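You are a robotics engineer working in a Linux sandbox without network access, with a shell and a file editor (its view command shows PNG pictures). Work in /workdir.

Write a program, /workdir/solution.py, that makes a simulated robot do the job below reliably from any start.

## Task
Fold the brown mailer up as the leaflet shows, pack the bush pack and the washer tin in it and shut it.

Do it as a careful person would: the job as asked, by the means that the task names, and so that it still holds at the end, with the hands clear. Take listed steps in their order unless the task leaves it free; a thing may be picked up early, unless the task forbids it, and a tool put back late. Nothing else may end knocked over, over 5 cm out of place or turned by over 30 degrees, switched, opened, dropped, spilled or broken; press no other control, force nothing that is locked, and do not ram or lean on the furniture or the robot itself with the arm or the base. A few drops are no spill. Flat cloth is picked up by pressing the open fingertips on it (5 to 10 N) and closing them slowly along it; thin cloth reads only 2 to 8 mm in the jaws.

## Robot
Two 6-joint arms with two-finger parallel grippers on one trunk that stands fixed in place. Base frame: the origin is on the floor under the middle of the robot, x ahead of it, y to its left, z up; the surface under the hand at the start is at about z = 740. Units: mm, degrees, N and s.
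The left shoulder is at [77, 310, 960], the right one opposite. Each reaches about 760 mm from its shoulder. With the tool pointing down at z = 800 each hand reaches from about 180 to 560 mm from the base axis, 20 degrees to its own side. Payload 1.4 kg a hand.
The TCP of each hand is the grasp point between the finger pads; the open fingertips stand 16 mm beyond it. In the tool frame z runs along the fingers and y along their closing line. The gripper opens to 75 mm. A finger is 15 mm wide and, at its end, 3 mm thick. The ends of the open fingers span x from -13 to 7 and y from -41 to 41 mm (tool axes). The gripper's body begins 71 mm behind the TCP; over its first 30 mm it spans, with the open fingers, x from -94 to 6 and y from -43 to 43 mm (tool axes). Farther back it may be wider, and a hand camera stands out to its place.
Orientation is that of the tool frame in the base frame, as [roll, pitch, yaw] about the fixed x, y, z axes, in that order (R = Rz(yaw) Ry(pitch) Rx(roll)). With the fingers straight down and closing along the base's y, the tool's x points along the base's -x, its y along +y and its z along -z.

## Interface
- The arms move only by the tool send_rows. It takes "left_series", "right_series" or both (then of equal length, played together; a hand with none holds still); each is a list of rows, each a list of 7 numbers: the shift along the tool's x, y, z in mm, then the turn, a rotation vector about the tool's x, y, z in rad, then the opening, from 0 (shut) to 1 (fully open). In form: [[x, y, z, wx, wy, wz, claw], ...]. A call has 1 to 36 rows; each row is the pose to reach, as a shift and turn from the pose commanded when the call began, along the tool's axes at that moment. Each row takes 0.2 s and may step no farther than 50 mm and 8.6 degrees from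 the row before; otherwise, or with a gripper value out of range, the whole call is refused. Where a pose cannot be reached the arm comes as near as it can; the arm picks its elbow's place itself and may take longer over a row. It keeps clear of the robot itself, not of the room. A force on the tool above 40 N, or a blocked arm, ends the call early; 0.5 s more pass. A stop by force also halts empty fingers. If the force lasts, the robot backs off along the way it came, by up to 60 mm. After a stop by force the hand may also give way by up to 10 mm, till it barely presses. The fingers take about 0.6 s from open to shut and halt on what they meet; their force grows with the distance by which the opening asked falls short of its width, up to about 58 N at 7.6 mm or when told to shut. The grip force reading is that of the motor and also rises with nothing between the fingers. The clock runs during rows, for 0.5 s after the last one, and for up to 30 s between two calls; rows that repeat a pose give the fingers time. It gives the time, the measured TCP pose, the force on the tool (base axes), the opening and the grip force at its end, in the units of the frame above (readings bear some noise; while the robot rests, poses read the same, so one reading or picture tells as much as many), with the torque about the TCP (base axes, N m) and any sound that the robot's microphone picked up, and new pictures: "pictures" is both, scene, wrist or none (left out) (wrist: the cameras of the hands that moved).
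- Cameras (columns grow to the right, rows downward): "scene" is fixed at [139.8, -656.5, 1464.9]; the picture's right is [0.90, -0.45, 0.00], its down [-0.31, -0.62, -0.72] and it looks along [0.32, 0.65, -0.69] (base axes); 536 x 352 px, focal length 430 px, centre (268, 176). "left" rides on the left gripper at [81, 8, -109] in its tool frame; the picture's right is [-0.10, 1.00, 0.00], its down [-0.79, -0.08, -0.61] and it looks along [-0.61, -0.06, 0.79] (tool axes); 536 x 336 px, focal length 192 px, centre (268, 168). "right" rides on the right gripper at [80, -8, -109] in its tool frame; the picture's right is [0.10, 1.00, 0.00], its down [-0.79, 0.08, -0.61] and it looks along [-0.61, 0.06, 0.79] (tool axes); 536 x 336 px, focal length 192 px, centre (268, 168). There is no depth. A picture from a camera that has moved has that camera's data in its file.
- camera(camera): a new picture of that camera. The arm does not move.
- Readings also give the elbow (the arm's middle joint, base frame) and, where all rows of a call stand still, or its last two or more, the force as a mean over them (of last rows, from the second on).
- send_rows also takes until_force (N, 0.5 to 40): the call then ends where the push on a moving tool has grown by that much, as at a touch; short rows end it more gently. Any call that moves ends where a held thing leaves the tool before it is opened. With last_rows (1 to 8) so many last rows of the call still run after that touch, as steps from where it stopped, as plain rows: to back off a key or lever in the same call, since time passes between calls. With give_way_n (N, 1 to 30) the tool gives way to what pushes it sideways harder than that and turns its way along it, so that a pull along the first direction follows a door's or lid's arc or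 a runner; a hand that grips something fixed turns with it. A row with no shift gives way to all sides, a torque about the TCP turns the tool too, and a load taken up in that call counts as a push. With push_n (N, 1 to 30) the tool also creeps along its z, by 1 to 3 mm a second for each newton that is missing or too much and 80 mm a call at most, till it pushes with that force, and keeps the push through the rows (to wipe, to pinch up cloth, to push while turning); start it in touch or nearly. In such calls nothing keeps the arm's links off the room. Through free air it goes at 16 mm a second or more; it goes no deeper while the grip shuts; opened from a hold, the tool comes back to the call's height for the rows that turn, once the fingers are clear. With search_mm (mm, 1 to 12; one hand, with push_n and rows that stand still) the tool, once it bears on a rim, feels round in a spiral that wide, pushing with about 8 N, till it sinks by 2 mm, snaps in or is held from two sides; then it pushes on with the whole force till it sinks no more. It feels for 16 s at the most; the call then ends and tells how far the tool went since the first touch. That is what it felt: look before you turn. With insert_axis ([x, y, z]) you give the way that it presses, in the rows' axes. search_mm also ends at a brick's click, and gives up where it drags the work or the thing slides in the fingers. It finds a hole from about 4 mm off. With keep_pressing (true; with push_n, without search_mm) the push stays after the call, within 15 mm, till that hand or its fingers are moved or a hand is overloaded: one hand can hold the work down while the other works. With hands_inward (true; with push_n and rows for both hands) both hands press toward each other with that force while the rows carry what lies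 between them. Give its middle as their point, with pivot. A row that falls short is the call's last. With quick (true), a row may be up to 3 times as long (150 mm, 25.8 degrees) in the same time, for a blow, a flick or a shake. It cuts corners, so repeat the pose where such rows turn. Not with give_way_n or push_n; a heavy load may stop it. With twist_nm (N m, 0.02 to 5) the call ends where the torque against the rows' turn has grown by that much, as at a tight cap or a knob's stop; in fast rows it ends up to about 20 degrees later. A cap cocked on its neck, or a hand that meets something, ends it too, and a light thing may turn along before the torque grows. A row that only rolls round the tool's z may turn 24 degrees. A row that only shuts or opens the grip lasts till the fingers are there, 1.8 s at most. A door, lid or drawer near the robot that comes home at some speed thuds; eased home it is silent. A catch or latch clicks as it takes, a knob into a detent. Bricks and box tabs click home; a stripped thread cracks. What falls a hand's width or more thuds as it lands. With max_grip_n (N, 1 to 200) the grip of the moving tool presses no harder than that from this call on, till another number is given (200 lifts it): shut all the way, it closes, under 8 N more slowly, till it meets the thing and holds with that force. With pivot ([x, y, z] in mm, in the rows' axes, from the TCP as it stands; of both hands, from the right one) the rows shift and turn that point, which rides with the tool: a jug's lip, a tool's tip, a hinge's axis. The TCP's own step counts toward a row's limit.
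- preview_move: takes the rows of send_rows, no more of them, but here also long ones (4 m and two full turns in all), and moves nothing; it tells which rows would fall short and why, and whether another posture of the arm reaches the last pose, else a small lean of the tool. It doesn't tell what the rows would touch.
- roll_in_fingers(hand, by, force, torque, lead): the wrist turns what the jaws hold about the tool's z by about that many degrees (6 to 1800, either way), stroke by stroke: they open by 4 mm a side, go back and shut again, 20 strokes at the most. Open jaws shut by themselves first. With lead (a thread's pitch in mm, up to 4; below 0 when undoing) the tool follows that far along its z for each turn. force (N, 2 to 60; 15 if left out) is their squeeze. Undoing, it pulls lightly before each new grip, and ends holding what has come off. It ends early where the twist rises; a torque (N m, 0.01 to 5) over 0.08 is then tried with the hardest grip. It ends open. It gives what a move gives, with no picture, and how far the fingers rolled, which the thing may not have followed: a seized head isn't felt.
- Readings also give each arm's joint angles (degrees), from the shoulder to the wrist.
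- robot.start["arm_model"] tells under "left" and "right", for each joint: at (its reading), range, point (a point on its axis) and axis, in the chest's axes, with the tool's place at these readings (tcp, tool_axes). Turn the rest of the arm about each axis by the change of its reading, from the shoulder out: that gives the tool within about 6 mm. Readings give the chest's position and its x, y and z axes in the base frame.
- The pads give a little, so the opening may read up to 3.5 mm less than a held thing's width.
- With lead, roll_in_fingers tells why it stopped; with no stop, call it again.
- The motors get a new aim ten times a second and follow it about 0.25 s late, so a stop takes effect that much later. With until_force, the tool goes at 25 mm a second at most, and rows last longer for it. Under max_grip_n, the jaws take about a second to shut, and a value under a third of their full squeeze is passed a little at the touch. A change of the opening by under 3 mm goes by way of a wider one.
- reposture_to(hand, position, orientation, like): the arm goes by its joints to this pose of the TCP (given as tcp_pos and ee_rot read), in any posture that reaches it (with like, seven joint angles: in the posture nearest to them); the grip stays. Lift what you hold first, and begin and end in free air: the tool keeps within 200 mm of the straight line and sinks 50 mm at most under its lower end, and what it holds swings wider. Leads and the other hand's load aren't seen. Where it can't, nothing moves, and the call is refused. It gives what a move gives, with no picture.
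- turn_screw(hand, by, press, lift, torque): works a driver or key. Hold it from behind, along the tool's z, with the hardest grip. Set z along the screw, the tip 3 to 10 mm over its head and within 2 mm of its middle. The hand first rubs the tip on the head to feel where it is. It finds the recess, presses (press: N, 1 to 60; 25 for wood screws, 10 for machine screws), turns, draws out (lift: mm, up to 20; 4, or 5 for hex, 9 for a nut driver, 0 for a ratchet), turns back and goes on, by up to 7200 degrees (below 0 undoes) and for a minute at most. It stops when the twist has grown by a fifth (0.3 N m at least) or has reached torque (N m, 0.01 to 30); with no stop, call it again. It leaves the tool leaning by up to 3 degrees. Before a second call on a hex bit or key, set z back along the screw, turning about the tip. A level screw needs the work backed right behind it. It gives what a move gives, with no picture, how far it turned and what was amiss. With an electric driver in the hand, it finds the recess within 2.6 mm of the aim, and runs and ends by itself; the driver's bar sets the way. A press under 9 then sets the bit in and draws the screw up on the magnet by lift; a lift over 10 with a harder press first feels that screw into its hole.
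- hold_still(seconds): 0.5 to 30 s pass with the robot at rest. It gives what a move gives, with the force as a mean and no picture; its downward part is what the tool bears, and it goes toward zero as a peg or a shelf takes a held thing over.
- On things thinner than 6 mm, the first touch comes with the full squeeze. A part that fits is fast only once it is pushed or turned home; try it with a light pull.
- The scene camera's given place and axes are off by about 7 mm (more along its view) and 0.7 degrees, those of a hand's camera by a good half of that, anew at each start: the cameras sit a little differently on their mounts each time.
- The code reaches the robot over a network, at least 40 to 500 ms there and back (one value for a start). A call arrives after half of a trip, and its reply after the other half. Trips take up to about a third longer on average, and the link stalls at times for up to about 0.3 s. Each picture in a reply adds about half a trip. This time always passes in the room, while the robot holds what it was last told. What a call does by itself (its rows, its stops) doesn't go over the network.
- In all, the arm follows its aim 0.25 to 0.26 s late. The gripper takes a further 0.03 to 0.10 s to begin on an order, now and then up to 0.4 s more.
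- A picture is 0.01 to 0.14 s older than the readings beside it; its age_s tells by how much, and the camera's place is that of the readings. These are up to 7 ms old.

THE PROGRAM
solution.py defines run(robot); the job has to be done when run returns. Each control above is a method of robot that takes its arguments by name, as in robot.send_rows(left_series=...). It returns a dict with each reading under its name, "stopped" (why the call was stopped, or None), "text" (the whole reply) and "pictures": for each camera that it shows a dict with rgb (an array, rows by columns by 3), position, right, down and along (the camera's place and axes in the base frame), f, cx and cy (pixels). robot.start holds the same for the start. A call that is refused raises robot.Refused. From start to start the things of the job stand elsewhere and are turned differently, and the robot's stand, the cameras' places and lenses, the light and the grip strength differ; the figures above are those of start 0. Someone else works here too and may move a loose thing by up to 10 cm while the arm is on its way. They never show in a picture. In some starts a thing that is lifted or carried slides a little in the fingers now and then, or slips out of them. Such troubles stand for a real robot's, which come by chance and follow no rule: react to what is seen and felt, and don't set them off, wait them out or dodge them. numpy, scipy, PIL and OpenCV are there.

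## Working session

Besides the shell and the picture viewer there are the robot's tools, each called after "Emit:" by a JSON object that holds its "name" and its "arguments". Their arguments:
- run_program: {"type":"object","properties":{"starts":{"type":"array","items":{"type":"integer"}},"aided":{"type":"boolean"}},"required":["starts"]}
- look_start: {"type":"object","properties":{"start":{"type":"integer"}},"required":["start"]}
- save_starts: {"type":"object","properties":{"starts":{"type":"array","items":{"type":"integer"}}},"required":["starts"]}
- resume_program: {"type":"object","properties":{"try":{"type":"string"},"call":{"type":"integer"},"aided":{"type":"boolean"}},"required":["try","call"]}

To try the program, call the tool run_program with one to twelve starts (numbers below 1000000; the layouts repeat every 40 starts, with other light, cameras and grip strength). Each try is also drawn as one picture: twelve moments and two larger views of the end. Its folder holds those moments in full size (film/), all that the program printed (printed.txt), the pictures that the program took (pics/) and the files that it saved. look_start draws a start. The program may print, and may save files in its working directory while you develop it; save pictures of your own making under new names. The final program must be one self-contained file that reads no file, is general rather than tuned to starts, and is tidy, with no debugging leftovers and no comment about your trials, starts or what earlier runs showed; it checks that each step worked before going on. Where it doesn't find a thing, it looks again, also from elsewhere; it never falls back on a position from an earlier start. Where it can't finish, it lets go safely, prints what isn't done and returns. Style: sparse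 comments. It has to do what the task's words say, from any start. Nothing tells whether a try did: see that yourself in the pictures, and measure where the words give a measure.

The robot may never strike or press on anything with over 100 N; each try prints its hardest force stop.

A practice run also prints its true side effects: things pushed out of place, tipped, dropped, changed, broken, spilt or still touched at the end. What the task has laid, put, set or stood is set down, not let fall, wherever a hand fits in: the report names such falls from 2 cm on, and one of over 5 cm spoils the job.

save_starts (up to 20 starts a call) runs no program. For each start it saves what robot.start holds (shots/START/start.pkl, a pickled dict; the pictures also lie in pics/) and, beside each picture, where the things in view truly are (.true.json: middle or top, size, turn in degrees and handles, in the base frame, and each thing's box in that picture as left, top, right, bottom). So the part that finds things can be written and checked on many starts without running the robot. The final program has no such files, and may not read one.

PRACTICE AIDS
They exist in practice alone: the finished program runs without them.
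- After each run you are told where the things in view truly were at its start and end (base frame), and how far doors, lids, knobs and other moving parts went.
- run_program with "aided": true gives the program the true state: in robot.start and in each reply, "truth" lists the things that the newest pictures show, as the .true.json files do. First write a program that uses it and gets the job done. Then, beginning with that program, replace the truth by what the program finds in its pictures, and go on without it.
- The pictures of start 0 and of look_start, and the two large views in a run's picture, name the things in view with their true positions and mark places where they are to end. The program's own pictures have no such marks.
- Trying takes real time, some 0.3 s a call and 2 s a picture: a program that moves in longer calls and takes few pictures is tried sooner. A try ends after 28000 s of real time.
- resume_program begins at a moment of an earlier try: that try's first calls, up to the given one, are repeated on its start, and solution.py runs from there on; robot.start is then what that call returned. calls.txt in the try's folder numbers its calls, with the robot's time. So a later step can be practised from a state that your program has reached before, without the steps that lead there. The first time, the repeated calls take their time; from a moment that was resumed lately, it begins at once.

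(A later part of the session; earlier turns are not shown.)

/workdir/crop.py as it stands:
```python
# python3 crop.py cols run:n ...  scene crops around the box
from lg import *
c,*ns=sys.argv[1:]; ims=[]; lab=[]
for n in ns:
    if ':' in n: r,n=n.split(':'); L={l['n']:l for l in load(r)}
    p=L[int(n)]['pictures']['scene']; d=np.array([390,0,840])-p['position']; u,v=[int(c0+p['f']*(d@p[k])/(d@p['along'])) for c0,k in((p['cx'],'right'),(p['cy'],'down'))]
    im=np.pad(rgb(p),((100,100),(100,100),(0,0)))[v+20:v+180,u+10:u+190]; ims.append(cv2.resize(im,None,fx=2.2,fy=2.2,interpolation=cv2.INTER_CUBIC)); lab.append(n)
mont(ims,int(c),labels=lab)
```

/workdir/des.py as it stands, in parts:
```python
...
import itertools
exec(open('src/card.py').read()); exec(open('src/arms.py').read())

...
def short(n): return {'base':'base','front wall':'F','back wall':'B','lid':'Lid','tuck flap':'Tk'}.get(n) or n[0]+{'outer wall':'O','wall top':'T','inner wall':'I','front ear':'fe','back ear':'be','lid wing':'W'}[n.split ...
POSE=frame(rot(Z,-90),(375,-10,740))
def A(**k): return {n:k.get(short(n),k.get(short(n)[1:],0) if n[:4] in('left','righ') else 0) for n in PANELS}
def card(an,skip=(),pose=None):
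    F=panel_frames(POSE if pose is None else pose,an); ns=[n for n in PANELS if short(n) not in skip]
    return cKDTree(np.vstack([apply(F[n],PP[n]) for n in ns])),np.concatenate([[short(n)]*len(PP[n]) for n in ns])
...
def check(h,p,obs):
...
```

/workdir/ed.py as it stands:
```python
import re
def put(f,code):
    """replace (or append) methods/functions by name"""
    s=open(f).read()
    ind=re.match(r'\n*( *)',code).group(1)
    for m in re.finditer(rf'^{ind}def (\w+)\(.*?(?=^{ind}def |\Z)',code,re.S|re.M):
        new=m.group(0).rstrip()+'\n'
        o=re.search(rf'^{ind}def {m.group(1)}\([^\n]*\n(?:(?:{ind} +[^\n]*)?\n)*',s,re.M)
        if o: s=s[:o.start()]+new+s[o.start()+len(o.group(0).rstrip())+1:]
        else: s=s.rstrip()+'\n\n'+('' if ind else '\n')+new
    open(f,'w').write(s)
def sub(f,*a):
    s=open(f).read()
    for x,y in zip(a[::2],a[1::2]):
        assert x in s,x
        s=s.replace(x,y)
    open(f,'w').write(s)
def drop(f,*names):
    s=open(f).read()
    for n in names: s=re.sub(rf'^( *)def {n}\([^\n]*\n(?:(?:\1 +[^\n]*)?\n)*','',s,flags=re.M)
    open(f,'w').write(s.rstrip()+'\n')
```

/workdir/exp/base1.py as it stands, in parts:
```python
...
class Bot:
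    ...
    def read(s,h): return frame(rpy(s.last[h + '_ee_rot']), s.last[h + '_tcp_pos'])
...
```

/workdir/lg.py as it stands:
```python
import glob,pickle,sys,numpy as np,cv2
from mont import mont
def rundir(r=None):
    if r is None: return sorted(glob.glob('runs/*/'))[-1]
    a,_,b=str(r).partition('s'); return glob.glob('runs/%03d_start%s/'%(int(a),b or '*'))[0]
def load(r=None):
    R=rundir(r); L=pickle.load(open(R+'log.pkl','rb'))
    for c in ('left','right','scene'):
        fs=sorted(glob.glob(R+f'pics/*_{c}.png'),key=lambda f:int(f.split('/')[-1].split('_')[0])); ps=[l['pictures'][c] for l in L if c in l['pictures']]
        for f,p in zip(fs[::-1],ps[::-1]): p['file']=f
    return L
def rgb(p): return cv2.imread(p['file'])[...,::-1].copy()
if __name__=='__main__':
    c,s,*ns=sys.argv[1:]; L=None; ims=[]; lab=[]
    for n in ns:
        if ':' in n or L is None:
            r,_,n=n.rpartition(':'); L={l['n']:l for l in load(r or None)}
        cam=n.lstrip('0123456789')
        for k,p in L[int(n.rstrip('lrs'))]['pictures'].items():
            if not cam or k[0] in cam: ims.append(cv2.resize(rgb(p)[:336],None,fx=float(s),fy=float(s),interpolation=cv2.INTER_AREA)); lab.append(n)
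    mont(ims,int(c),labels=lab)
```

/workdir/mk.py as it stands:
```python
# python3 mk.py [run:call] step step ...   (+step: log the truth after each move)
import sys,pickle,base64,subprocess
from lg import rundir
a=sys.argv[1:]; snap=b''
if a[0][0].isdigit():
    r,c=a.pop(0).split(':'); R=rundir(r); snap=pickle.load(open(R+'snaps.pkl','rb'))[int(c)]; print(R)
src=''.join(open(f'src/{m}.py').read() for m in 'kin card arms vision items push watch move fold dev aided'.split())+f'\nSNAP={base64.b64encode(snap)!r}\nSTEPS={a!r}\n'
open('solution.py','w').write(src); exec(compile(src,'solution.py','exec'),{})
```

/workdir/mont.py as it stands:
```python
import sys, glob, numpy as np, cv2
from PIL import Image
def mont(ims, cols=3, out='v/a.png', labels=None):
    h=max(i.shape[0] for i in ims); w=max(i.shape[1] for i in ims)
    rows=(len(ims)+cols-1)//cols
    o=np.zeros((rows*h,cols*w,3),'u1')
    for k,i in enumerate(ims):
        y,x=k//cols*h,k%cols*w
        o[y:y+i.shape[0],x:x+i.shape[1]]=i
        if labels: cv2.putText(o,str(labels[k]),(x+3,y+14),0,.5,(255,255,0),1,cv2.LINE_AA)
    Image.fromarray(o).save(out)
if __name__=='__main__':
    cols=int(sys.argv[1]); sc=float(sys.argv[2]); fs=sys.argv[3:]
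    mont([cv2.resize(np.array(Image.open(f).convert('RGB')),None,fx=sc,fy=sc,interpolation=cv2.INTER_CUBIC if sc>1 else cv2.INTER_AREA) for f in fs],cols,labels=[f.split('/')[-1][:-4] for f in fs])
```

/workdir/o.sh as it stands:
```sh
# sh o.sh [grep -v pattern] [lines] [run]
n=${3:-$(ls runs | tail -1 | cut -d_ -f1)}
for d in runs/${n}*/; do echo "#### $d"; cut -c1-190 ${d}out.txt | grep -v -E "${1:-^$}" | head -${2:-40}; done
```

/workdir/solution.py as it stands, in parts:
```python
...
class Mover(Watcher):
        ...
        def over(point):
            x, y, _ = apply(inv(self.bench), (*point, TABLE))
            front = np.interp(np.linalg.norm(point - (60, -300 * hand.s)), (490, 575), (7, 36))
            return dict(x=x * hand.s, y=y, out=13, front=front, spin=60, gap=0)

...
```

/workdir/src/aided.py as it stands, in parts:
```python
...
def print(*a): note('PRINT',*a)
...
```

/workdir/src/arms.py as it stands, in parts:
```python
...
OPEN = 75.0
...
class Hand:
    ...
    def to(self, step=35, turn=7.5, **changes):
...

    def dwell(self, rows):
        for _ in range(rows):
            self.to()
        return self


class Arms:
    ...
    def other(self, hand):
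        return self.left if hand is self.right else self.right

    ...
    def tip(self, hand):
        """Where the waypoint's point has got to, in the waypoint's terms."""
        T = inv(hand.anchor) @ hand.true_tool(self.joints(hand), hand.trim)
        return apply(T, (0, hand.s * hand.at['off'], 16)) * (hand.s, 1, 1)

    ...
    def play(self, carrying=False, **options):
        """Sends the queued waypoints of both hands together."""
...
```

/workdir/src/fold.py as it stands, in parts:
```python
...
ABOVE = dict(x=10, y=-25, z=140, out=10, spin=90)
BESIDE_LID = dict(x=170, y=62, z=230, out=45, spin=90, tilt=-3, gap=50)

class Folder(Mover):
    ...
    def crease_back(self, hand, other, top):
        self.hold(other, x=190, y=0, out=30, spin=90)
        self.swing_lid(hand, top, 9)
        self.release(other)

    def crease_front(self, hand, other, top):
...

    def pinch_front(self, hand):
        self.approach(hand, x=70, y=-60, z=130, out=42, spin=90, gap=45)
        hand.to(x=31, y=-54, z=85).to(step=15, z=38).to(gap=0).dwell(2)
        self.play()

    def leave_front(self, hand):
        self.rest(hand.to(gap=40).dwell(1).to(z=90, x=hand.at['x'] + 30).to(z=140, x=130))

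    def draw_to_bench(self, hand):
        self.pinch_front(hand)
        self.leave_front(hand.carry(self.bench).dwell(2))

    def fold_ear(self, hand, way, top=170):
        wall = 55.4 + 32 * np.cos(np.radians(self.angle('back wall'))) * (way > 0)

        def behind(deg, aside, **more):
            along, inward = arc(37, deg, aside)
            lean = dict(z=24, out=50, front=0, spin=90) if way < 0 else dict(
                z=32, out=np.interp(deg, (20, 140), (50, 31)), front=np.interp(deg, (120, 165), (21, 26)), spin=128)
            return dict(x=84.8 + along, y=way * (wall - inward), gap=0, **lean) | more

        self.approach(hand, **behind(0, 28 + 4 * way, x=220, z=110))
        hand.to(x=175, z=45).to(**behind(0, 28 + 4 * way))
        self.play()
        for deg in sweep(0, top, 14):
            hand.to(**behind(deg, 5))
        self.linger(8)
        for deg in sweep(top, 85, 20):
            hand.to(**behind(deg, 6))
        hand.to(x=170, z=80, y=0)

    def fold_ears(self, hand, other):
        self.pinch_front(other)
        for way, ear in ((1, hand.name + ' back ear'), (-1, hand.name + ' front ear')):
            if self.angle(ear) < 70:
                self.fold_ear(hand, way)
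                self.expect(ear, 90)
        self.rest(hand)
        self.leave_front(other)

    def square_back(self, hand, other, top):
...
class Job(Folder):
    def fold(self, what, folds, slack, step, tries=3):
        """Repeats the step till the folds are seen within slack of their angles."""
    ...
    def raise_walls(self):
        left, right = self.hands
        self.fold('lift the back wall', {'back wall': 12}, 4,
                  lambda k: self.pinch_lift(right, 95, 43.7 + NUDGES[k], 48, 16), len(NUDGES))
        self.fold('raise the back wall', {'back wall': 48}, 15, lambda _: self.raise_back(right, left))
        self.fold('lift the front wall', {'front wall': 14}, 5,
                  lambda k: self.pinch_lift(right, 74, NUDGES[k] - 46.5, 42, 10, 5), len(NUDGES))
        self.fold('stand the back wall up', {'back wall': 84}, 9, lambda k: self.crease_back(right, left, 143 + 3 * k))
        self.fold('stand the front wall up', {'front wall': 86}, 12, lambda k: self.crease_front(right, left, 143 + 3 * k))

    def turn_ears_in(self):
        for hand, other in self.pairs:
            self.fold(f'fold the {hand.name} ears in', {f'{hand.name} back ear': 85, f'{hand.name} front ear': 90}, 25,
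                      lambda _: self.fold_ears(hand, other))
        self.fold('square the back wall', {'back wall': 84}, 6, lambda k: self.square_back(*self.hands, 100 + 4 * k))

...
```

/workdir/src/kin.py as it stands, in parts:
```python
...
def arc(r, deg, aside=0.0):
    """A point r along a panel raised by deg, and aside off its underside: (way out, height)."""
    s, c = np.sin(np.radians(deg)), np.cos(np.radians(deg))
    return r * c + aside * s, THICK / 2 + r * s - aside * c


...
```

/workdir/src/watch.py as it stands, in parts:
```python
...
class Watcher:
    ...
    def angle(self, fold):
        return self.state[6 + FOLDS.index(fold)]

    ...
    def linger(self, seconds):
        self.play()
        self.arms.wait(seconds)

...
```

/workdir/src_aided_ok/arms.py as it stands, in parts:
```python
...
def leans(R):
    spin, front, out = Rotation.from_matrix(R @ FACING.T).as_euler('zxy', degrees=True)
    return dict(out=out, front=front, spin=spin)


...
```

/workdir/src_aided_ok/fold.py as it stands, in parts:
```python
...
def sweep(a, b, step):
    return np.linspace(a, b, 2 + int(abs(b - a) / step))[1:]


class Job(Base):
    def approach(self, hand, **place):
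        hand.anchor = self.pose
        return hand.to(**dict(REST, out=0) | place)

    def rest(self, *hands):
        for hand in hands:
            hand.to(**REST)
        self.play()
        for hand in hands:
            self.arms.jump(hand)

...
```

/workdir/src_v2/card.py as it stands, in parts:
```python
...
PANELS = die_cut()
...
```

```bash
cd /workdir && sh o.sh '^$' 120 054
```

```text
#### runs/054_start28/
== +raise_walls() @ 221 t 283
-- lift the back wall
224 look 0.99 (391.0 -3.4 0.4 y-90.0 t0)  | err [-4,-6,0]
224 look 0.99 (391.0 -3.4 0.4 y-90.0 t0)  | err [-4,-6,0]
228 look 0.95 (390.8 -3.4 0.3 y-89.9 t0)  | err [-3,-6,0]
  229 (390.8 -3.4 0.1 y-89.9 t0)  | r e[-2,0,-3] F[3,-7,9] op75
  230 (390.8 -3.4 0.2 y-89.9 t0)  | r e[-1,-3,-5] F[-1,-1,29] op75
  231 (390.8 -3.6 0.2 y-89.9 t0)  | r e[-1,-4,-5] F[-1,1,30] op73
  232 (388.8 -3.4 0.3 y-89.6 t0) B10 | r e[1,-12,-14] F[-2,-4,22] op40
  234 (386.6 -5.8 0.2 y-90.1 t0)  | r e[0,0,-1] F[0,0,-3] op75
239 look 0.98 (386.6 -5.8 0.4 y-90.2 t0)  | err [-4,-6,0]
-- raise the back wall
239 look 0.97 (386.6 -5.8 0.4 y-90.2 t0)  | err [-4,-6,0]
239 look 0.97 (386.6 -5.8 0.4 y-90.2 t0)  | err [-4,-6,0]
243 look 0.96 (386.7 -5.8 0.3 y-90.1 t0)  | err [-4,-6,0]
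  244 (386.7 -5.8 0.1 y-90.1 t0)  | l e[-2,4,3] F[0,-1,14] op14
  245 (386.7 -5.8 0.1 y-90.1 t0)  | l e[4,-5,-5] F[-1,1,20] op14
  246 (389.8 -3.9 0.0 y-87.9 t0) B101 Lid8 | r e[-1,0,3] F[-1,1,3] op0
254 look 0.99 (389.8 -4.0 0.1 y-87.9 t0)  | err [-5,-6,0] B=52 Lid=-1
-- lift the front wall
254 look 0.99 (389.8 -4.0 0.1 y-87.9 t0)  | err [-5,-6,0] B=52 Lid=-1
254 look 0.99 (389.8 -4.0 0.1 y-87.9 t0)  | err [-5,-6,0] B=52 Lid=-1
258 look 0.97 (389.8 -3.9 0.1 y-87.9 t0) B51 Lid2 | err [-3,-6,0]
  259 (389.8 -3.9 0.2 y-87.9 t0)  | r e[1,-5,-3] F[-2,0,9] op75
  260 (389.8 -3.9 0.2 y-87.9 t0)  | r e[4,-9,-5] F[-1,-4,29] op75
  261 (389.2 -3.9 0.2 y-87.9 t0)  | r e[4,-6,-4] F[-1,-1,28] op68
  262 (388.0 -3.2 0.2 y-87.0 t0) F46 | r e[2,0,-4] F[2,-5,31] op64
  264 (399.3 -1.3 -0.1 y-88.3 t0) F23 | r e[0,-2,1] F[-2,5,-2] op75
269 look 0.96 (399.2 -1.2 -0.0 y-88.4 t0)  | err [-3,-5,0]
-- stand the back wall up
269 look 0.97 (399.2 -1.2 -0.0 y-88.4 t0)  | err [-3,-5,0]
269 look 0.97 (399.2 -1.2 -0.0 y-88.4 t0)  | err [-3,-5,0]
273 look 0.94 (399.3 -1.2 -0.1 y-88.3 t0)  | err [-2,-7,0]
  274 (399.3 -1.2 0.2 y-88.4 t0) B48 | l e[2,1,0] F[2,-2,16] op74
  275 (399.3 -1.2 0.2 y-88.4 t0)  | l e[4,-4,-3] F[2,1,28] op74
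  276 (399.3 -1.2 -0.1 y-88.4 t0) B139 rbe-4 lbe-4 | r e[-4,-2,3] F[0,5,7] op0
284 look 0.96 (398.0 -2.0 0.1 y-89.0 t0)  | err [-4,-6,1] B=82
-- stand the front wall up
284 look 0.96 (398.0 -2.0 0.1 y-89.0 t0)  | err [-4,-6,1] B=82
284 look 0.96 (398.0 -2.0 0.1 y-89.0 t0)  | err [-4,-6,1] B=82
288 look 0.97 (398.2 -1.6 0.2 y-88.5 t0) B82 lbe2 | err [-3,-7,0]
  289 (398.2 -1.7 0.1 y-88.5 t0)  | l e[1,0,1] F[1,2,16] op74
  290 (398.2 -1.7 0.1 y-88.5 t0)  | l e[3,-4,-3] F[1,0,28] op74
  292 (402.0 -1.9 0.1 y-87.6 t0) F136 rbe2 | r e[2,-3,-1] F[2,-7,5] op0
300 look 0.96 (402.0 -2.0 0.1 y-88.0 t0)  | err [-3,-7,1] F=79
== +turn_ears_in() @ 301 t 469
-- fold the right ears in
304 look 0.97 (402.0 -2.0 0.1 y-88.0 t0)  | err [-3,-7,1] F=79
304 look 0.97 (402.0 -2.0 0.1 y-88.0 t0)  | err [-3,-7,1] F=79
308 look 0.94 (402.0 -2.0 0.1 y-87.6 t0) F80 | err [-3,-6,0]
  309 (400.8 -2.1 0.3 y-87.4 t0) F90 B78 | l e[0,0,1] F[1,0,1] op2
  310 (401.0 -2.1 0.3 y-87.5 t0)  | r e[-1,0,1] F[1,-2,3] op0
  ! 311 the left forearm leant on something, up to 18 N
  311 (404.8 10.1 2.0 y-84.2 t1) B94 Lid5 rbe17 rW-3 | r e[61,21,9] F[25,-6,17] op0
  ! 312 the left forearm leant on something, up to 14 N
  ! 313 the left forearm leant on something, up to 20 N
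  313 (398.1 -2.4 0.6 y-88.1 t0) B99 Lid2 rbe5 | r e[-2,0,1] F[0,-1,3] op0
  314 (402.6 0.6 0.3 y-87.0 t0) B79 rfe161 | r e[3,7,-1] F[3,5,-2] op0
322 look 0.94 (402.0 0.0 -0.0 y-87.0 t0)  | err [-3,-6,0] F=81 rfe=90
322 look 0.94 (402.0 0.0 -0.0 y-87.0 t0)  | err [-3,-6,0] F=81 rfe=90
326 look 0.94 (402.1 0.1 -0.1 y-87.0 t0) F80 rfe96 | err [-3,-6,0]
  327 (401.3 0.2 0.3 y-86.9 t0) F90 B77 | l e[0,0,1] F[2,-2,2] op2
  328 (401.7 0.4 0.2 y-87.0 t0)  | r e[-1,-1,1] F[0,-1,2] op0
  ! 329 the left forearm leant on something, up to 18 N
  329 (405.9 13.0 2.2 y-83.3 t1) B93 Lid6 rbe21 | r e[60,20,8] F[24,-8,17] op0
  ! 330 the left forearm leant on something, up to 13 N
  ! 331 the left forearm leant on something, up to 20 N
337 look 0.94 (400.0 1.0 0.1 y-87.0 t0)  | err [-3,-7,0] F=82 B=80 Lid=1 rfe=90 rbe=8
337 look 0.94 (400.0 1.0 0.1 y-87.0 t0)  | err [-3,-7,0] F=82 B=80 Lid=1 rfe=90 rbe=8
341 look 0.94 (399.7 0.9 0.1 y-86.9 t0) F80 B81 Lid2 | err [-3,-6,0] rbe=8
  342 (398.8 0.9 0.3 y-86.8 t0) F90 B77 rbe8 | l e[0,0,1] F[0,-1,0] op2
  343 (398.9 1.0 0.2 y-87.0 t0)  | r e[-1,-1,1] F[0,1,2] op0
  ! 344 the left forearm leant on something, up to 11 N
  344 (399.9 6.1 0.2 y-85.4 t0) B68 rbe142 | r e[3,-3,-2] F[3,-2,1] op0
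352 look 0.93 (400.0 4.0 -0.0 y-86.0 t0)  | err [-4,-6,0] F=79 rfe=91 rbe=87
-- fold the left ears in
352 look 0.93 (400.0 4.0 -0.0 y-86.0 t0)  | err [-4,-6,0] F=79 rfe=91 rbe=88
352 look 0.93 (400.0 4.0 -0.0 y-86.0 t0)  | err [-4,-6,0] F=79 rfe=91 rbe=87
356 look 0.92 (399.7 4.3 -0.0 y-86.1 t0) F80 rbe84 | err [-4,-7,0] rfe=90
  357 (399.9 4.1 0.1 y-86.2 t0) F90 | r e[0,1,1] F[1,-4,1] op2
  358 (399.9 4.1 0.1 y-86.1 t0)  | l e[1,1,1] F[2,-3,4] op0
  359 (400.2 3.6 0.1 y-86.3 t0) B64 lbe153 | l e[5,-3,-2] F[3,-3,1] op0
  361 (400.5 3.6 0.2 y-86.4 t0) lbe90 | l e[0,0,0] F[0,-1,2] op0
  362 (400.2 3.7 0.2 y-85.8 t0) lfe161 | l e[3,7,-1] F[2,5,-2] op0
370 look 0.97 (400.0 4.0 -0.0 y-86.0 t0) lfe96 | err [-3,-7,1] F=81 rfe=90 rbe=89
-- square the back wall
370 look 0.97 (400.0 4.0 -0.0 y-86.0 t0)  | err [-3,-7,1] F=81 rfe=91 rbe=89
370 look 0.97 (400.0 4.0 -0.0 y-86.0 t0)  | err [-3,-7,1] F=81 rfe=90 rbe=89
374 look 0.96 (399.8 3.8 0.0 y-85.8 t0) F81 | err [-4,-7,0] rfe=90 rbe=88
  375 (397.8 4.2 0.2 y-85.7 t0) F90 B67 | r e[0,0,0] F[1,-3,1] op2
  376 (394.3 4.7 0.3 y-84.2 t0) B92 Lid6 | l e[2,4,-2] F[1,7,1] op0
384 look 0.96 (396.0 5.0 -0.0 y-85.0 t0)  | err [-3,-6,0] F=80 B=83 Lid=-0 rfe=90 rbe=89
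== +lock_sides() @ 385 t 696
-- lock the right side wall
388 look 0.94 (396.0 5.0 -0.0 y-85.0 t0)  | err [-3,-6,0] F=81 B=83 Lid=0 rfe=91 rbe=89
388 look 0.93 (396.0 5.0 -0.0 y-85.0 t0)  | err [-3,-6,0] F=81 B=83 Lid=0 rfe=91 rbe=89
392 look 0.93 (395.9 4.6 -0.0 y-84.9 t0) F81 B82 Lid2 | err [-3,-6,0]
  393 (395.1 4.8 0.1 y-84.4 t0) F90 B79 | l e[0,0,1] F[1,-1,2] op2
  394 (395.4 5.7 14.3 y-84.4 t9) lO9 | l e[0,0,1] F[-1,1,3] op2 | r e[0,0,0] F[-1,0,2] op0
  395 (395.5 5.8 14.3 y-84.4 t9) rO4 | r e[1,-1,-1] F[1,-1,1] op0
  396 (398.5 5.3 0.5 y-84.4 t0) rbe94 rO90 rT67 rI82 lO2 | l e[-1,2,2] F[2,-2,1] op2 | r e[-2,3,3] F[0,-1,6] op29
  397 (397.7 4.9 0.5 y-84.6 t0) rfe90 rbe90 rI114 | r e[0,2,0] F[2,-1,-1] op8
  398 (397.2 5.1 0.5 y-84.4 t0) rT63 rI117 | r e[-1,1,1] F[6,-4,2] op12
  399 (395.6 3.2 0.6 y-84.9 t0) rbe84 rO51 rT36 rI66 | r e[-1,1,-1] F[-1,1,-2] op40
  400 (395.8 4.5 0.1 y-84.9 t0) rbe89 rT40 rI78 | r e[1,-5,-5] F[-1,-1,22] op0
407 look 0.92 (396.0 4.0 -0.0 y-85.0 t0) rT36 rI66 | err [-4,-7,1] F=80 rT=66 rI=97
407 look 0.92 (396.0 4.0 -0.0 y-85.0 t0)  | err [-4,-7,1] F=80 rT=65 rI=97
411 look 0.87 (395.9 4.5 -0.1 y-84.9 t0) F81 rbe84 | err [-4,-6,1] rbe=89 rT=65 rI=96
  412 (395.0 4.9 0.2 y-84.4 t0) F90 | l e[0,0,1] F[1,-2,2] op2
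  413 (394.9 5.8 13.6 y-84.2 t9) lO9 | l e[-1,1,1] F[0,-1,3] op2 | r e[1,1,0] F[0,-1,2] op0
  414 (395.0 5.8 13.6 y-84.2 t9)  | r e[0,-1,-1] F[-1,-2,2] op0
  ! 415 stopped in row 26 (right hand): the force on the tool passed its limit at 54 N (the readings are from after the stop); the command
PRINT While trying to lock the right side wall: stopped in row 26 (right hand): the force on the tool passed its limit at 54 N (the readings are from after the stop); the commanded pose is n
  ! 416 stopped in row 2 (right hand): the force on the tool passed its limit at 46 N (the readings are from after the stop); the commande
  419 (399.9 9.6 0.0 y-85.1 t0) F81 rfe92 rbe88 lO2 | l e[1,1,-2] F[-2,1,-2] op14
424 look 0.90 (400.0 10.0 -0.0 y-85.0 t0)  | err [-4,-7,0] rT=76 rI=96
424 look 0.90 (400.0 10.0 -0.0 y-85.0 t0)  | err [-3,-7,0] rT=77 rI=96
428 look 0.88 (399.9 9.6 -0.0 y-85.1 t0)  | err [-4,-6,1] rT=77 rI=96
  429 (399.9 9.7 0.2 y-84.7 t0) F90 B76 | l e[-1,1,1] F[0,-2,3] op2
434 look 0.92 (392.9 -1.5 -0.1 y-89.4 t0)  | err [-4,-7,1] F=79 rT=71 rI=95
```

```bash
cd /workdir && cat > tr.py <<'E'
# python3 tr.py run from to name...: true fold angles over the calls
from lg import *
r,a,b,*ns=sys.argv[1:]; o=[]
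for l in load(r):
    if int(a)<=l['n']<=int(b) and l['pictures']:
        T={t['name'][13:]:t for t in l.get('truth') or []}
        v=[T[n]['now'] if n in T else None for n in ns]
        if any(x is not None for x in v): o.append('%d@%.0f:%s'%(l['n'],l.get('time_s',0),'/'.join(map(str,v))))
print(' '.join(o))
E
python3 tr.py 54 276 434 'back wall' 'lid'; python3 crop.py 3 54:309 310 393 396 398 429
```

```text
276@404:139.0/2.0 287@0:81.6/1.4 288@0:81.6/1.4 289@434:81.6/1.4 290@436:81.6/1.4 291@444:81.5/1.4 292@444:81.5/1.4 307@0:81.4/1.3 308@0:81.4/1.3 309@479:78.2/0.6 310@484:77.9/0.6 311@488:94.1/4.8 313@502:98.8/0.2 314@505:79.3/0.2 325@0:79.3/0.2 326@0:79.3/0.2 327@536:76.6/0.1 328@541:76.6/0.1 329@544:93.1/5.9 340@0:80.8/-0.0 341@0:80.8/-0.0 342@576:77.4/-0.1 343@582:77.4/None 344@585:67.9/-0.0 355@0:68.4/-0.0 356@0:68.4/-0.0 357@617:68.4/-0.1 358@622:68.4/None 359@626:64.4/0.1 361@640:65.6/None 362@643:65.8/None 373@0:66.1/0.1 374@0:66.1/0.1 375@675:66.9/-0.1 376@679:92.5/5.9 391@0:81.9/1.3 392@0:81.9/1.3 393@706:78.7/0.7 394@708:78.7/0.7 395@711:78.7/0.7 396@717:79.0/0.6 397@720:79.7/0.6 398@722:80.5/0.6 399@724:80.0/0.6 400@728:80.0/0.6 410@0:80.1/0.6 411@0:80.1/0.6 412@748:77.4/0.4 413@750:77.4/0.4 414@753:77.4/0.4 415@759:86.2/0.3 416@760:85.6/0.3 419@766:79.0/0.3 427@0:79.0/0.3 428@0:79.0/0.3 429@781:76.3/0.2
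```

View /workdir/v/a.png

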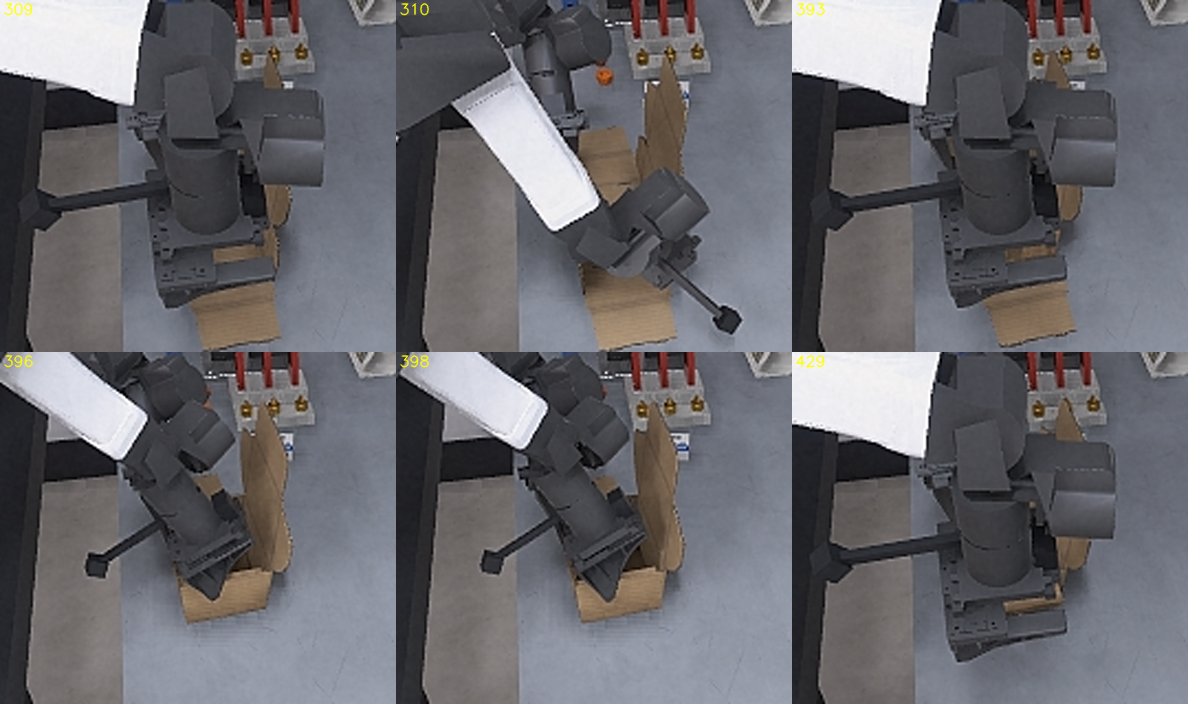

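```bash
cd /workdir && sed -n '/def roll_side/,/def stow/p' src_aided_ok/fold.py | head -50; grep -l "click" runs/*/out.txt; grep -h -B6 -A4 "click" $(grep -l "click" runs/*/out.txt | tail -2) | cut -c1-170 | head -70
```

```text
    def roll_side(self, hand, other, grip=24):
        level = dict(other.at)
        other.to(x=level['x'] + 7, z=level['z'] + 8, out=level['out'] + 10, turn=3)
        self.approach(hand, x=250, y=-12, z=90, out=50, front=25, gap=0)
        self.peek(hand)
        hand.to(x=242, z=12).to(step=12, x=195, z=12)
        self.peek(hand)
        hand.to(step=12, x=192, z=32, out=58)
        self.play()
        other.to(**level, turn=3)
        for deg in sweep(18, 90, 8):
            way, z = arc(105, deg, 4)
            gap = np.interp(deg, (50, 90), (0, 52))
            hand.to(x=88.2 + way, z=z, out=60, gap=gap, off=gap / 2)
        for deg in sweep(0, 155, 10):
            way, z = arc(np.interp(deg, (0, 90), (47, 40)), 90 + deg, 2)
            x, z = np.interp(deg, (0, 90), (88, 81.3)) + way, 66 + z
            across, down = 91 - x, max(0, z - 48)
            gap = np.hypot(across, down)
            hand.to(x=x, z=z, out=min(60, np.degrees(np.arctan2(down, across))), gap=gap, off=gap / 2)
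        self.peek(hand)
        hand.to(x=84, z=self.arms.tip(hand)[2] - 1, off=0, gap=0).dwell(5)
        self.arms.heard = ''
        self.peek(hand, max_grip_n=48)
        hand.dwell(2).to(out=-9, turn=1.5)
        self.peek(hand, max_grip_n=10)
        hand.to(gap=40, out=0).dwell(1).to(z=95, y=-35, out=10)
        self.play(max_grip_n=200)
        hand.to(gap=0, x=84, y=-5, out=15).dwell(2).to(z=74).to(step=3, z=68).to(press=20).dwell(3)
        self.peek(hand)
        hand.to(press=0).to(z=110, x=120)
        self.peek(hand)

    def let_go(self, hand):
        hand.to(gap=40).dwell(1).to(z=90, x=hand.at['x'] + 30).to(z=140, x=130)
        self.rest(hand)

    def item(self, hand, name):
        self.arms.picture(hand.name); self.arms.picture('scene')
        t = [t for t in self.arms.robot.truth if t['name'] == name][0]
        note('  ', name, t['centre'], t['yaw'], t['tilt'])
        yaw = (t['yaw'] + 90) % 180 - 180 if name == 'bush pack' else -80
        return frame(rot(Z, yaw), (*t['centre'][:2], 740))

    def stow(self, hand, name):
runs/033_start19/out.txt
runs/036_start19/out.txt
149 34 (374.5 6.4 1.6 y-89.1 t1) F88 B86 rfe92 rbe91 rO90 rT78 rI91 lbe-12 | r e[-2,2,2] F[1,2,3] op16
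151 44 (374.7 7.9 0.8 y-89.1 t1) F88 B86 rfe90 rbe90 rO90 rT69 rI111 lbe-12 | r e[0,2,2] F[2,0,2] op9
153 200 (374.7 7.9 0.8 y-89.1 t1) F88 B86 rfe90 rbe90 rO90 rT69 rI111 lbe-12 | r e[0,2,2] F[2,1,2] op9
155 20 (374.7 7.9 0.8 y-89.1 t1) F88 B86 rfe90 rbe90 rO90 rT69 rI111 lbe-12 | r e[0,2,2] F[1,0,2] op9
157 10 (374.7 7.8 0.8 y-89.1 t1) F88 B86 rfe90 rbe90 rO90 rT69 rI111 lbe-12 | r e[0,2,2] F[2,0,2] op9
159 -4 (373.8 8.7 0.3 y-89.1 t0) F89 B86 rfe90 rbe90 rO90 rT73 rI107 lbe-12 | r e[-1,1,2] F[4,-1,2] op10
  ! 160 heard: click, click
161 -8 (373.3 9.0 0.2 y-89.0 t0) F89 B86 rfe90 rbe90 rO90 rT80 rI101 lbe-12 | r e[0,1,1] F[4,-1,3] op12
163 -12 (373.3 9.0 0.2 y-89.0 t0) F89 B86 rfe90 rbe90 rO90 rT80 rI101 lbe-12 | r e[0,1,1] F[5,-2,3] op14
165  (372.9 8.7 0.2 y-89.2 t0) F89 B86 rfe90 rbe90 rO90 rT79 rI100 lbe-12 | r e[0,0,-4] F[1,1,-3] op41
   snap 166 t 252.2
--
== roll_side(L,R)
144  (386.2 12.1 14.3 y-87.6 t9) F89 B84 rfe96 rbe83 rO9 lfe96 lbe84 | l e[0,-1,0] F[0,0,2] op0
146  (386.4 12.1 14.3 y-87.7 t9) F89 B84 rfe96 rbe83 rO9 lfe96 lbe84 lO2 | l e[-1,-2,1] F[0,1,2] op0
149  (389.1 12.8 0.4 y-87.9 t0) F89 B83 rfe96 rbe83 lfe90 lbe90 lO90 lT83 lI70 | l e[-1,3,2] F[0,1,1] op29
151  (388.3 12.5 0.2 y-87.7 t0) F89 B83 rfe96 rbe83 lfe90 lbe90 lO90 lT69 lI111 | l e[0,2,1] F[-1,3,2] op9
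153  (388.2 12.1 0.2 y-87.8 t0) F89 B83 rfe96 rbe83 lfe90 lbe90 lO90 lT79 lI101 | l e[1,2,2] F[3,1,2] op13
  ! 155 heard: click, click
156  (387.8 12.7 0.1 y-87.6 t0) F89 B83 rfe96 rbe83 lfe90 lbe90 lO90 lT80 lI99 | l e[6,-5,-7] F[1,-1,24] op0
158  (387.8 12.9 0.1 y-87.6 t0) F89 B83 rfe96 rbe83 lfe90 lbe89 lO90 lT80 lI99 | l e[2,2,0] F[-1,2,-1] op0
   snap 159 t 323.3
== rest(L)
--
   snap 169 t 341.2
== roll_side(R,L)
171  (389.9 14.1 15.4 y-87.0 t10) F89 B83 rfe96 rbe83 lfe90 lbe89 lO90 lT80 lI99 | r e[0,0,0] F[0,-1,2] op0
173  (390.0 14.2 15.3 y-87.0 t10) F89 B83 rfe96 rbe83 lfe90 lbe89 lO90 lT80 lI99 | r e[-1,-2,0] F[1,0,-1] op0
176  (390.6 15.2 0.2 y-86.7 t0) F89 B84 rfe95 rbe90 rO90 rT87 rI62 lfe90 lbe89 lO90 lT80 lI99 | r e[-2,4,3] F[0,-3,2] op32
178  (391.3 14.1 0.3 y-87.1 t0) F88 B84 rfe90 rbe90 rO90 rT72 rI109 lfe90 lbe89 lO90 lT80 lI99 | r e[-1,3,2] F[0,3,2] op9
  ! 179 heard: click, click
180  (391.4 14.7 0.3 y-86.8 t0) F88 B84 rfe90 rbe90 rO90 rT80 rI101 lfe90 lbe89 lO90 lT80 lI99 | r e[0,3,1] F[4,1,3] op12
183  (391.7 14.9 0.2 y-87.1 t0) F88 rfe90 rbe90 rO90 rT79 rI100 lfe90 lbe89 lO90 lT80 lI99 | r e[5,-7,-8] F[1,-2,25] op0
185  (392.0 14.7 0.2 y-87.0 t0) F88 rfe90 rbe89 rO90 rT79 rI100 lfe90 lbe89 lO90 lT80 lI99 | r e[1,1,-2] F[-1,5,-2] op0
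   snap 186 t 364.9
```

```bash
cd /workdir && cat > t.py <<'E'
import des
from des import *
for cx in (355,395):
  des.POSE[0,3]=cx
  an=A(F=90,B=90,Lid=2)
  C=card(an,('F',))
  for x,o,f in ((31,42,0),(31,42,8),(31,42,14),(38,42,8),(31,48,8)):
    print(cx,x,o,f,*[check('right',dict(x=x+dx,y=-54,z=z,out=o+do,front=f,spin=90,gap=g),[C]) for dx,z,g,do in ((0,38,3,0),(0,85,45,0))],sep=' ')
E
python3 t.py; grep -h -A3 "== crease_front" runs/03*/out.txt | cut -c1-150 | tail -12
```

```text
355 31 42 0 (37, [(28, 'tip-/rfe'), (18, 'fin-/rfe'), (12, 'j5/Tk')], array([ 35.,  19., 137.,  -4.,  57., -47.])) (41, [(53, 'tip+/rfe'), (53, 'fin+/rfe'), (41, 'j5/Tk')], array([ 35.,  11., 134.,   8.,  57., -47.]))
355 31 42 8 (30, [(28, 'tip-/rfe'), (16, 'fin-/rfe'), (28, 'rack-/rfe')], array([ 38.,  16., 144., -16.,  64., -40.])) (34, [(51, 'tip-/rfe'), (52, 'fin-/rfe'), (91, 'plate/trunk')], array([ 38.,   6., 141.,  -2.,  64., -40.]))
355 31 42 14 (26, [(28, 'tip-/rfe'), (15, 'fin-/rfe'), (29, 'rack+/rfe')], array([ 41.,  15., 149., -24.,  71., -36.])) (29, [(51, 'tip-/rfe'), (51, 'fin-/rfe'), (81, 'plate/trunk')], array([ 41.,   4., 146., -10.,  71., -36.]))
355 38 42 8 (29, [(21, 'tip-/rfe'), (10, 'fin-/rfe'), (28, 'rack-/rfe')], array([ 37.,  16., 145., -16.,  64., -41.])) (33, [(47, 'tip-/rfe'), (48, 'fin-/rfe'), (91, 'plate/trunk')], array([ 37.,   6., 142.,  -2.,  64., -41.]))
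355 31 48 8 (26, [(26, 'tip-/rfe'), (10, 'fin-/rfe'), (22, 'rack-/rfe')], array([ 36.,  18., 148., -25.,  59., -39.])) (29, [(48, 'tip-/rfe'), (48, 'fin-/rfe'), (90, 'cam/table')], array([ 36.,   6., 145., -11.,  59., -39.]))
395 31 42 0 (47, [(28, 'tip-/rfe'), (18, 'fin-/rfe'), (13, 'j5/Tk')], array([ 31.,  25., 128.,   3.,  55., -51.])) (50, [(53, 'tip-/rfe'), (53, 'fin-/rfe'), (37, 'j5/Tk')], array([ 31.,  17., 124.,  13.,  55., -51.]))
395 31 42 8 (39, [(28, 'tip-/rfe'), (16, 'fin-/rfe'), (28, 'rack-/rfe')], array([ 34.,  21., 136., -10.,  62., -45.])) (42, [(51, 'tip-/rfe'), (52, 'fin-/rfe'), (105, 'cam/table')], array([ 34.,  13., 133.,   1.,  62., -45.]))
395 31 42 14 (34, [(28, 'tip-/rfe'), (15, 'fin-/rfe'), (29, 'rack+/rfe')], array([ 36.,  20., 141., -20.,  68., -40.])) (37, [(51, 'tip-/rfe'), (51, 'fin-/rfe'), (103, 'cam/table')], array([ 36.,  10., 138.,  -7.,  68., -40.]))
395 38 42 8 (38, [(21, 'tip-/rfe'), (10, 'fin-/rfe'), (28, 'rack-/rfe')], array([ 33.,  21., 137., -10.,  61., -46.])) (41, [(47, 'tip-/rfe'), (48, 'fin-/rfe'), (105, 'cam/table')], array([ 33.,  12., 133.,   2.,  61., -46.]))
395 31 48 8 (35, [(26, 'tip-/rfe'), (10, 'fin-/rfe'), (22, 'rack-/rfe')], array([ 31.,  22., 139., -19.,  56., -44.])) (38, [(48, 'tip-/rfe'), (48, 'fin-/rfe'), (90, 'cam/table')], array([ 31.,  13., 137.,  -6.,  56., -44.]))
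== crease_front(R,L)
81 top (381.2 12.1 0.0 y-87.6 t0) F137 B84 rfe-2 rbe-4 lfe-2 lbe-4 | r e[1,0,0] F[3,-7,7] op0
87  (380.9 12.1 0.1 y-87.7 t0) B83 lbe-4 | r e[0,1,0] F[1,1,0] op74 | l e[0,1,0] F[1,4,0] op75
   snap 88 t 183.2
```

```bash
cd /workdir && cat > t.py <<'E'
import des
from des import *
an=A(F=90,B=90,Lid=2,fe=96)
C=card(an,('F',)); C2=card(A(F=90,B=90,Lid=2,fe=90,be=90,O=90,T=80,I=100),('F',)); C3=card(an,[short(n) for n in PANELS if short(n) not in ('Lid','Tk','rW')])
for x,z,o in ((31,38,42),(31,42,48),(31,45,52),(38,45,48),(38,42,45),(25,45,56)):
    p=dict(x=x,y=-54,z=z,out=o,spin=90,gap=3)
    print(x,z,o,[check('right',p,[c])[1][1:] for c in (C,C2)],check('right',p,[C3])[1][2])
E
python3 t.py; grep -h -A8 "== crease_front" runs/03*/out.txt | cut -c1-150 | tail -5; grep -n "def crease_front" -A3 src_aided_ok/fold.py
```

```text
31 38 42 [[(15, 'fin-/rfe'), (12, 'j5/Tk')], [(10, 'fin-/rT'), (12, 'j5/Tk')]] (12, 'j5/Tk')
31 42 48 [[(12, 'fin-/rfe'), (19, 'j5/Tk')], [(7, 'fin-/rT'), (19, 'j5/Tk')]] (19, 'j5/Tk')
31 45 52 [[(11, 'fin-/rfe'), (26, 'rack+/rfe')], [(6, 'fin-/rT'), (23, 'rack+/rO')]] (27, 'j5/Tk')
38 45 48 [[(10, 'fin-/rfe'), (24, 'j5/Tk')], [(5, 'fin-/rI'), (24, 'j5/Tk')]] (24, 'j5/Tk')
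38 42 45 [[(10, 'fin-/rfe'), (18, 'j5/Tk')], [(5, 'fin-/rI'), (18, 'j5/Tk')]] (18, 'j5/Tk')
25 45 56 [[(10, 'fin-/rfe'), (21, 'rack+/rfe')], [(6, 'fin-/rI'), (17, 'rack+/rO')]] (30, 'cam/table')
== pinch_front(L)
89  (380.9 12.1 0.1 y-87.7 t0) B83 lbe-4 | l e[0,1,0] F[-1,3,-1] op75
91  (382.1 13.2 0.3 y-87.7 t0) F89 B80 rbe-4 lbe-4 | l e[-1,0,2] F[1,-2,1] op2
   snap 92 t 188.8
== fold_ear(R,1)
124:    def crease_front(self, hand, other, top=143):
125-        def behind(deg, r, load=0, **more):
126-            way, z = arc(r, deg, 3)
127-            fy, up = arc(0, deg, load / r)
```

```bash
cd /workdir && cat > t.py <<'E'
import des
from des import *
def P(deg,aside,B,r=38,z=18,**k):
    along,inward=arc(r,deg,aside); return dict(x=84.8+along,y=55.4+z*np.cos(np.radians(B))-inward,z=z,gap=0)|k
B=88
for nm,l in (('s1',[(0,16,52,0,0),(0,5,52,4,0),(30,5,52,12,0),(60,5,52,20,0),(95,5,52,20,0),(110,5,55,25,0)]),
  ('s2',[(30,16,50,10,120),(60,5,50,10,120),(90,5,45,10,120),(120,5,35,12,120),(150,5,35,18,110),(165,5,35,22,105)]),
  ('s2b',[(30,16,45,10,90),(60,5,45,10,90),(90,5,40,10,90),(120,5,38,15,90),(150,5,38,20,90),(165,5,38,24,90)])):
  for deg,a,o,f,s in l:
    print(nm,deg,*check('right',P(deg,a,B,out=o,front=f,spin=s,z=18 if nm=='s1' else 22),[card(A(F=90,B=B,Lid=1,rbe=deg))]))
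for top in (143,156):
    way,z=arc(52,top,3); print(top,*check('right',dict(x=-30,y=-54-way,z=z,out=25,front=16,spin=90,gap=0),[card(A(F=top-5,B=89,Lid=2))]))
for top in (143,153):
    way,z=arc(56,top,4); print(top,*check('right',dict(x=56,y=54+way,z=z,out=28,front=0,spin=0,gap=0),[card(A(F=25,B=top-4,Lid=2))]))
E
python3 t.py
```

```text
s1 0 33 [(8, 'tip+/rbe'), (12, 'fin+/rbe'), (33, 'plate/rW')] [ 3. 55. 90. 31. 38.  5.]
s1 0 36 [(0, 'tip+/rbe'), (8, 'fin+/rbe'), (32, 'plate/rW')] [  3.  50. 101.  19.  39.  10.]
s1 30 38 [(1, 'tip+/rbe'), (12, 'fin+/rbe'), (33, 'plate/rI')] [  4.  42. 119.  -5.  41.  20.]
s1 60 41 [(1, 'tip+/rbe'), (16, 'fin+/rbe'), (30, 'plate/rW')] [  6.  38. 134. -28.  46.  31.]
s1 95 39 [(2, 'tip+/rbe'), (22, 'fin+/rW'), (12, 'plate/rW')] [ 10.  38. 136. -33.  48.  36.]
s1 110 34 [(4, 'tip+/rbe'), (21, 'fin+/rW'), (12, 'plate/rW')] [ 12.  41. 140. -49.  50.  43.]
s2 30 23 [(1, 'tip+/rbe'), (9, 'fin+/rbe'), (19, 'plate/rW')] [ 10.  31. 132.  -8.  44. -95.]
s2 60 28 [(0, 'tip-/rbe'), (10, 'fin-/rbe'), (27, 'plate/rW')] [ 14.  28. 139. -16.  46. -89.]
s2 90 32 [(1, 'tip-/rbe'), (12, 'fin-/rbe'), (22, 'plate/rW')] [ 20.  26. 138. -15.  54. -85.]
s2 120 36 [(2, 'tip-/rbe'), (13, 'fin-/rbe'), (15, 'plate/rW')] [ 29.  26. 134.  -9.  67. -81.]
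s2 150 42 [(2, 'tip-/rbe'), (15, 'fin-/rbe'), (10, 'plate/rW')] [ 32.  28. 132. -15.  73. -67.]
s2 165 42 [(3, 'tip-/rbe'), (15, 'fin-/rbe'), (8, 'plate/rW')] [ 33.  29. 132. -19.  76. -60.]
s2b 30 47 [(7, 'tip+/rbe'), (1, 'fin-/rW'), (1, 'rack-/rW')] [ 12.  31. 125.   0.  50. -65.]
s2b 60 43 [(0, 'tip+/rbe'), (8, 'fin+/rbe'), (4, 'plate/rW')] [ 16.  28. 131.  -6.  51. -61.]
s2b 90 44 [(0, 'tip+/rbe'), (8, 'fin-/rbe'), (11, 'plate/rW')] [ 22.  27. 131.  -5.  58. -57.]
s2b 120 42 [(1, 'tip-/rbe'), (9, 'fin-/rbe'), (15, 'j5/Tk')] [ 27.  26. 132. -12.  66. -50.]
s2b 150 42 [(2, 'tip-/rbe'), (12, 'fin-/rbe'), (8, 'j5/Tk')] [ 30.  28. 132. -19.  71. -46.]
s2b 165 41 [(2, 'tip-/rbe'), (14, 'fin-/rbe'), (10, 'j5/Tk')] [ 32.  29. 133. -24.  75. -44.]
143 45 [(0, 'tip+/F'), (18, 'fin-/F'), (37, 'j5/Tk')] [ 49.  31. 115.   5.  87. -37.]
156 44 [(0, 'tip+/F'), (21, 'fin-/F'), (27, 'j5/Tk')] [ 48.  33. 114.   4.  86. -37.]
143 39 [(0, 'tip-/B'), (13, 'fin-/Lid'), (37, 'rack+/rW')] [ 22.  39. 103.  27.  64.  24.]
153 40 [(1, 'tip-/B'), (17, 'fin-/Lid'), (44, 'rack+/rW')] [ 22.  39. 105.  25.  64.  25.]
```

```bash
cd /workdir && cat > t.py <<'E'
from ed import *
put('src/arms.py','''
    def dwell(self, rows):
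        for _ in range(rows):
            self.to()
        return self
''')
sub('src/arms.py','''    def dwell(self, rows):''','''    def ease_shut(self):
        for gap in range(20, -1, -4):
            self.to(gap=gap)
        return self.dwell(2)

    def dwell(self, rows):''')
sub('src/fold.py','BESIDE_LID =','''# First and last angle, seconds there, and the hand's attitude at 0, 60, 120 and 165 degrees.
EAR_STROKES = {
    'back': ((0, 95, 1, dict(z=18, out=52, front=(2, 20, 20, 20), spin=0)),
             (25, 168, 8, dict(z=22, out=(50, 50, 35, 35), front=(10, 10, 12, 22), spin=(120, 120, 120, 105)))),
    'front': ((0, 166, 8, dict(z=24, out=50, front=0, spin=90)),),
}
BESIDE_LID =''')
put('src/fold.py','''
    def pinch_front(self, hand):
        self.approach(hand, x=70, y=-60, z=130, out=48, spin=90, gap=45)
        hand.to(x=31, y=-54, z=85).to(step=15, z=42).ease_shut()
        self.play()

    def fold_ear(self, hand, wall, start, top, seconds, leans):
        way = 1 if wall == 'back' else -1
        hinge = 55.4 + arc(20, self.angle(wall + ' wall'))[0]

        def behind(deg, aside, **more):
            along, inward = arc(38, deg, aside)
            lean = {key: np.interp(deg, (0, 60, 120, 165), np.resize(v, 4)) for key, v in leans.items()}
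            return dict(x=84.8 + along, y=way * (hinge - inward), gap=0, **lean) | more

        self.approach(hand, **behind(start, 18, x=215, z=90))
        hand.to(x=180, z=35).to(**behind(start, 18))
        self.play()
        for deg in sweep(start, top, 14):
            hand.to(**behind(deg, 5))
        self.linger(seconds)
        for deg in sweep(top, 0.4 * top, 20):
            hand.to(**behind(deg, 6))
        hand.to(x=180, z=50)

    def fold_ears(self, hand, other):
        self.pinch_front(other)
        for wall, strokes in EAR_STROKES.items():
            if self.angle(f'{hand.name} {wall} ear') < 70:
                for stroke in strokes:
                    self.fold_ear(hand, wall, *stroke)
        self.rest(hand)
        self.leave_front(other)

    def lift_side(self, hand, other):
        """The holding hand tips the box so that a finger gets under the flat side wall."""
        level = other.at
        self.approach(hand, x=250, y=-12, z=90, out=50, front=25, gap=0)
        other.to(x=level['x'] + 7, z=level['z'] + 8, out=level['out'] + 10, turn=2)
        self.play()
        hand.to(x=242, z=12).to(step=12, x=195).to(step=12, x=192, z=32, out=58)
        self.play()
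        other.to(**level, turn=2)
        for deg in sweep(18, 90, 8):
            way, z = arc(105, deg, 4)
            gap = np.interp(deg, (50, 90), (0, 52))
            hand.to(x=88.2 + way, z=z, out=60, gap=gap, off=gap / 2)

    def lift_bent_side(self, hand):
        self.approach(hand, x=220, y=-12, z=80, out=55, front=25, off=-OPEN / 2)
        for deg in sweep(20, 90, 8):
            way, z = arc(46, deg, 4)
            hand.to(x=88.2 + way, z=z)

    def roll_side(self, hand, other):
        bent = self.angle(hand.name + ' wall top') + self.angle(hand.name + ' inner wall') > 60
        self.pinch_front(other)
        if bent:
            self.lift_bent_side(hand)
        else:
            self.lift_side(hand, other)
        # The lower finger keeps the outer wall upright while the upper one rolls the inner wall over.
        for deg in sweep(55 * bent, 155, 10):
            way, z = arc(np.interp(deg, (0, 90), (47, 40)), 90 + deg, 2)
            x, z = np.interp(deg, (0, 90), (88, 81.3)) + way, 66 + z
            across, down = 91 - x, max(0, z - 48)
            gap = np.hypot(across, down)
            hand.to(x=x, z=z, out=min(60, np.degrees(np.arctan2(down, across))), gap=gap, off=gap / 2)
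        self.play()
        hand.to(x=84, z=self.arms.tip(hand)[2] - 1, off=0, gap=0).dwell(5)
        self.play(max_grip_n=48)
        hand.dwell(2).to(out=-11, turn=1.5)
        self.play(max_grip_n=10)
        hand.to(gap=40, out=0).dwell(1).to(z=95, y=-35, out=10)
        self.play(max_grip_n=200)
        hand.to(gap=0, x=84, y=-5, out=15).dwell(2).to(z=74).to(step=3, z=68).to(press=20).dwell(3)
        self.play()
        self.rest(hand.to(press=0).to(z=110, x=120))
        self.leave_front(other)
''')
# keep the helpers inside Folder, before roll_side
s=open('src/fold.py').read()
import re
i=s.index('    def lift_side'); new=s[i:]; s=s[:i].rstrip()+'\n'
s=s.replace('    def roll_side',new.rstrip()+'\n\n    def roll_side'); open('src/fold.py','w').write(s)
sub('src/fold.py',"{'back wall': 84}, 9, lambda k: self.crease_back(right, left, 143 + 3 * k)","{'back wall': 88}, 4, lambda k: self.crease_back(right, left, 154 + 4 * k)",
"{'front wall': 86}, 12, lambda k: self.crease_front(right, left, 143 + 3 * k)","{'front wall': 88}, 7, lambda k: self.crease_front(right, left, 156 + 4 * k)",
"{'back wall': 84}, 6, lambda k: self.square_back","{'back wall': 87}, 4, lambda k: self.square_back")
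E
python3 t.py; python3 -c "
import pickle;print(list(pickle.load(open('runs/054_start28/snaps.pkl','rb'))))"; python3 mk.py 52s28:221 'raise_walls()' '+turn_ears_in()' '+lock_sides()' '+pack()'
```

```text
[301, 385]
runs/052_start28/
```

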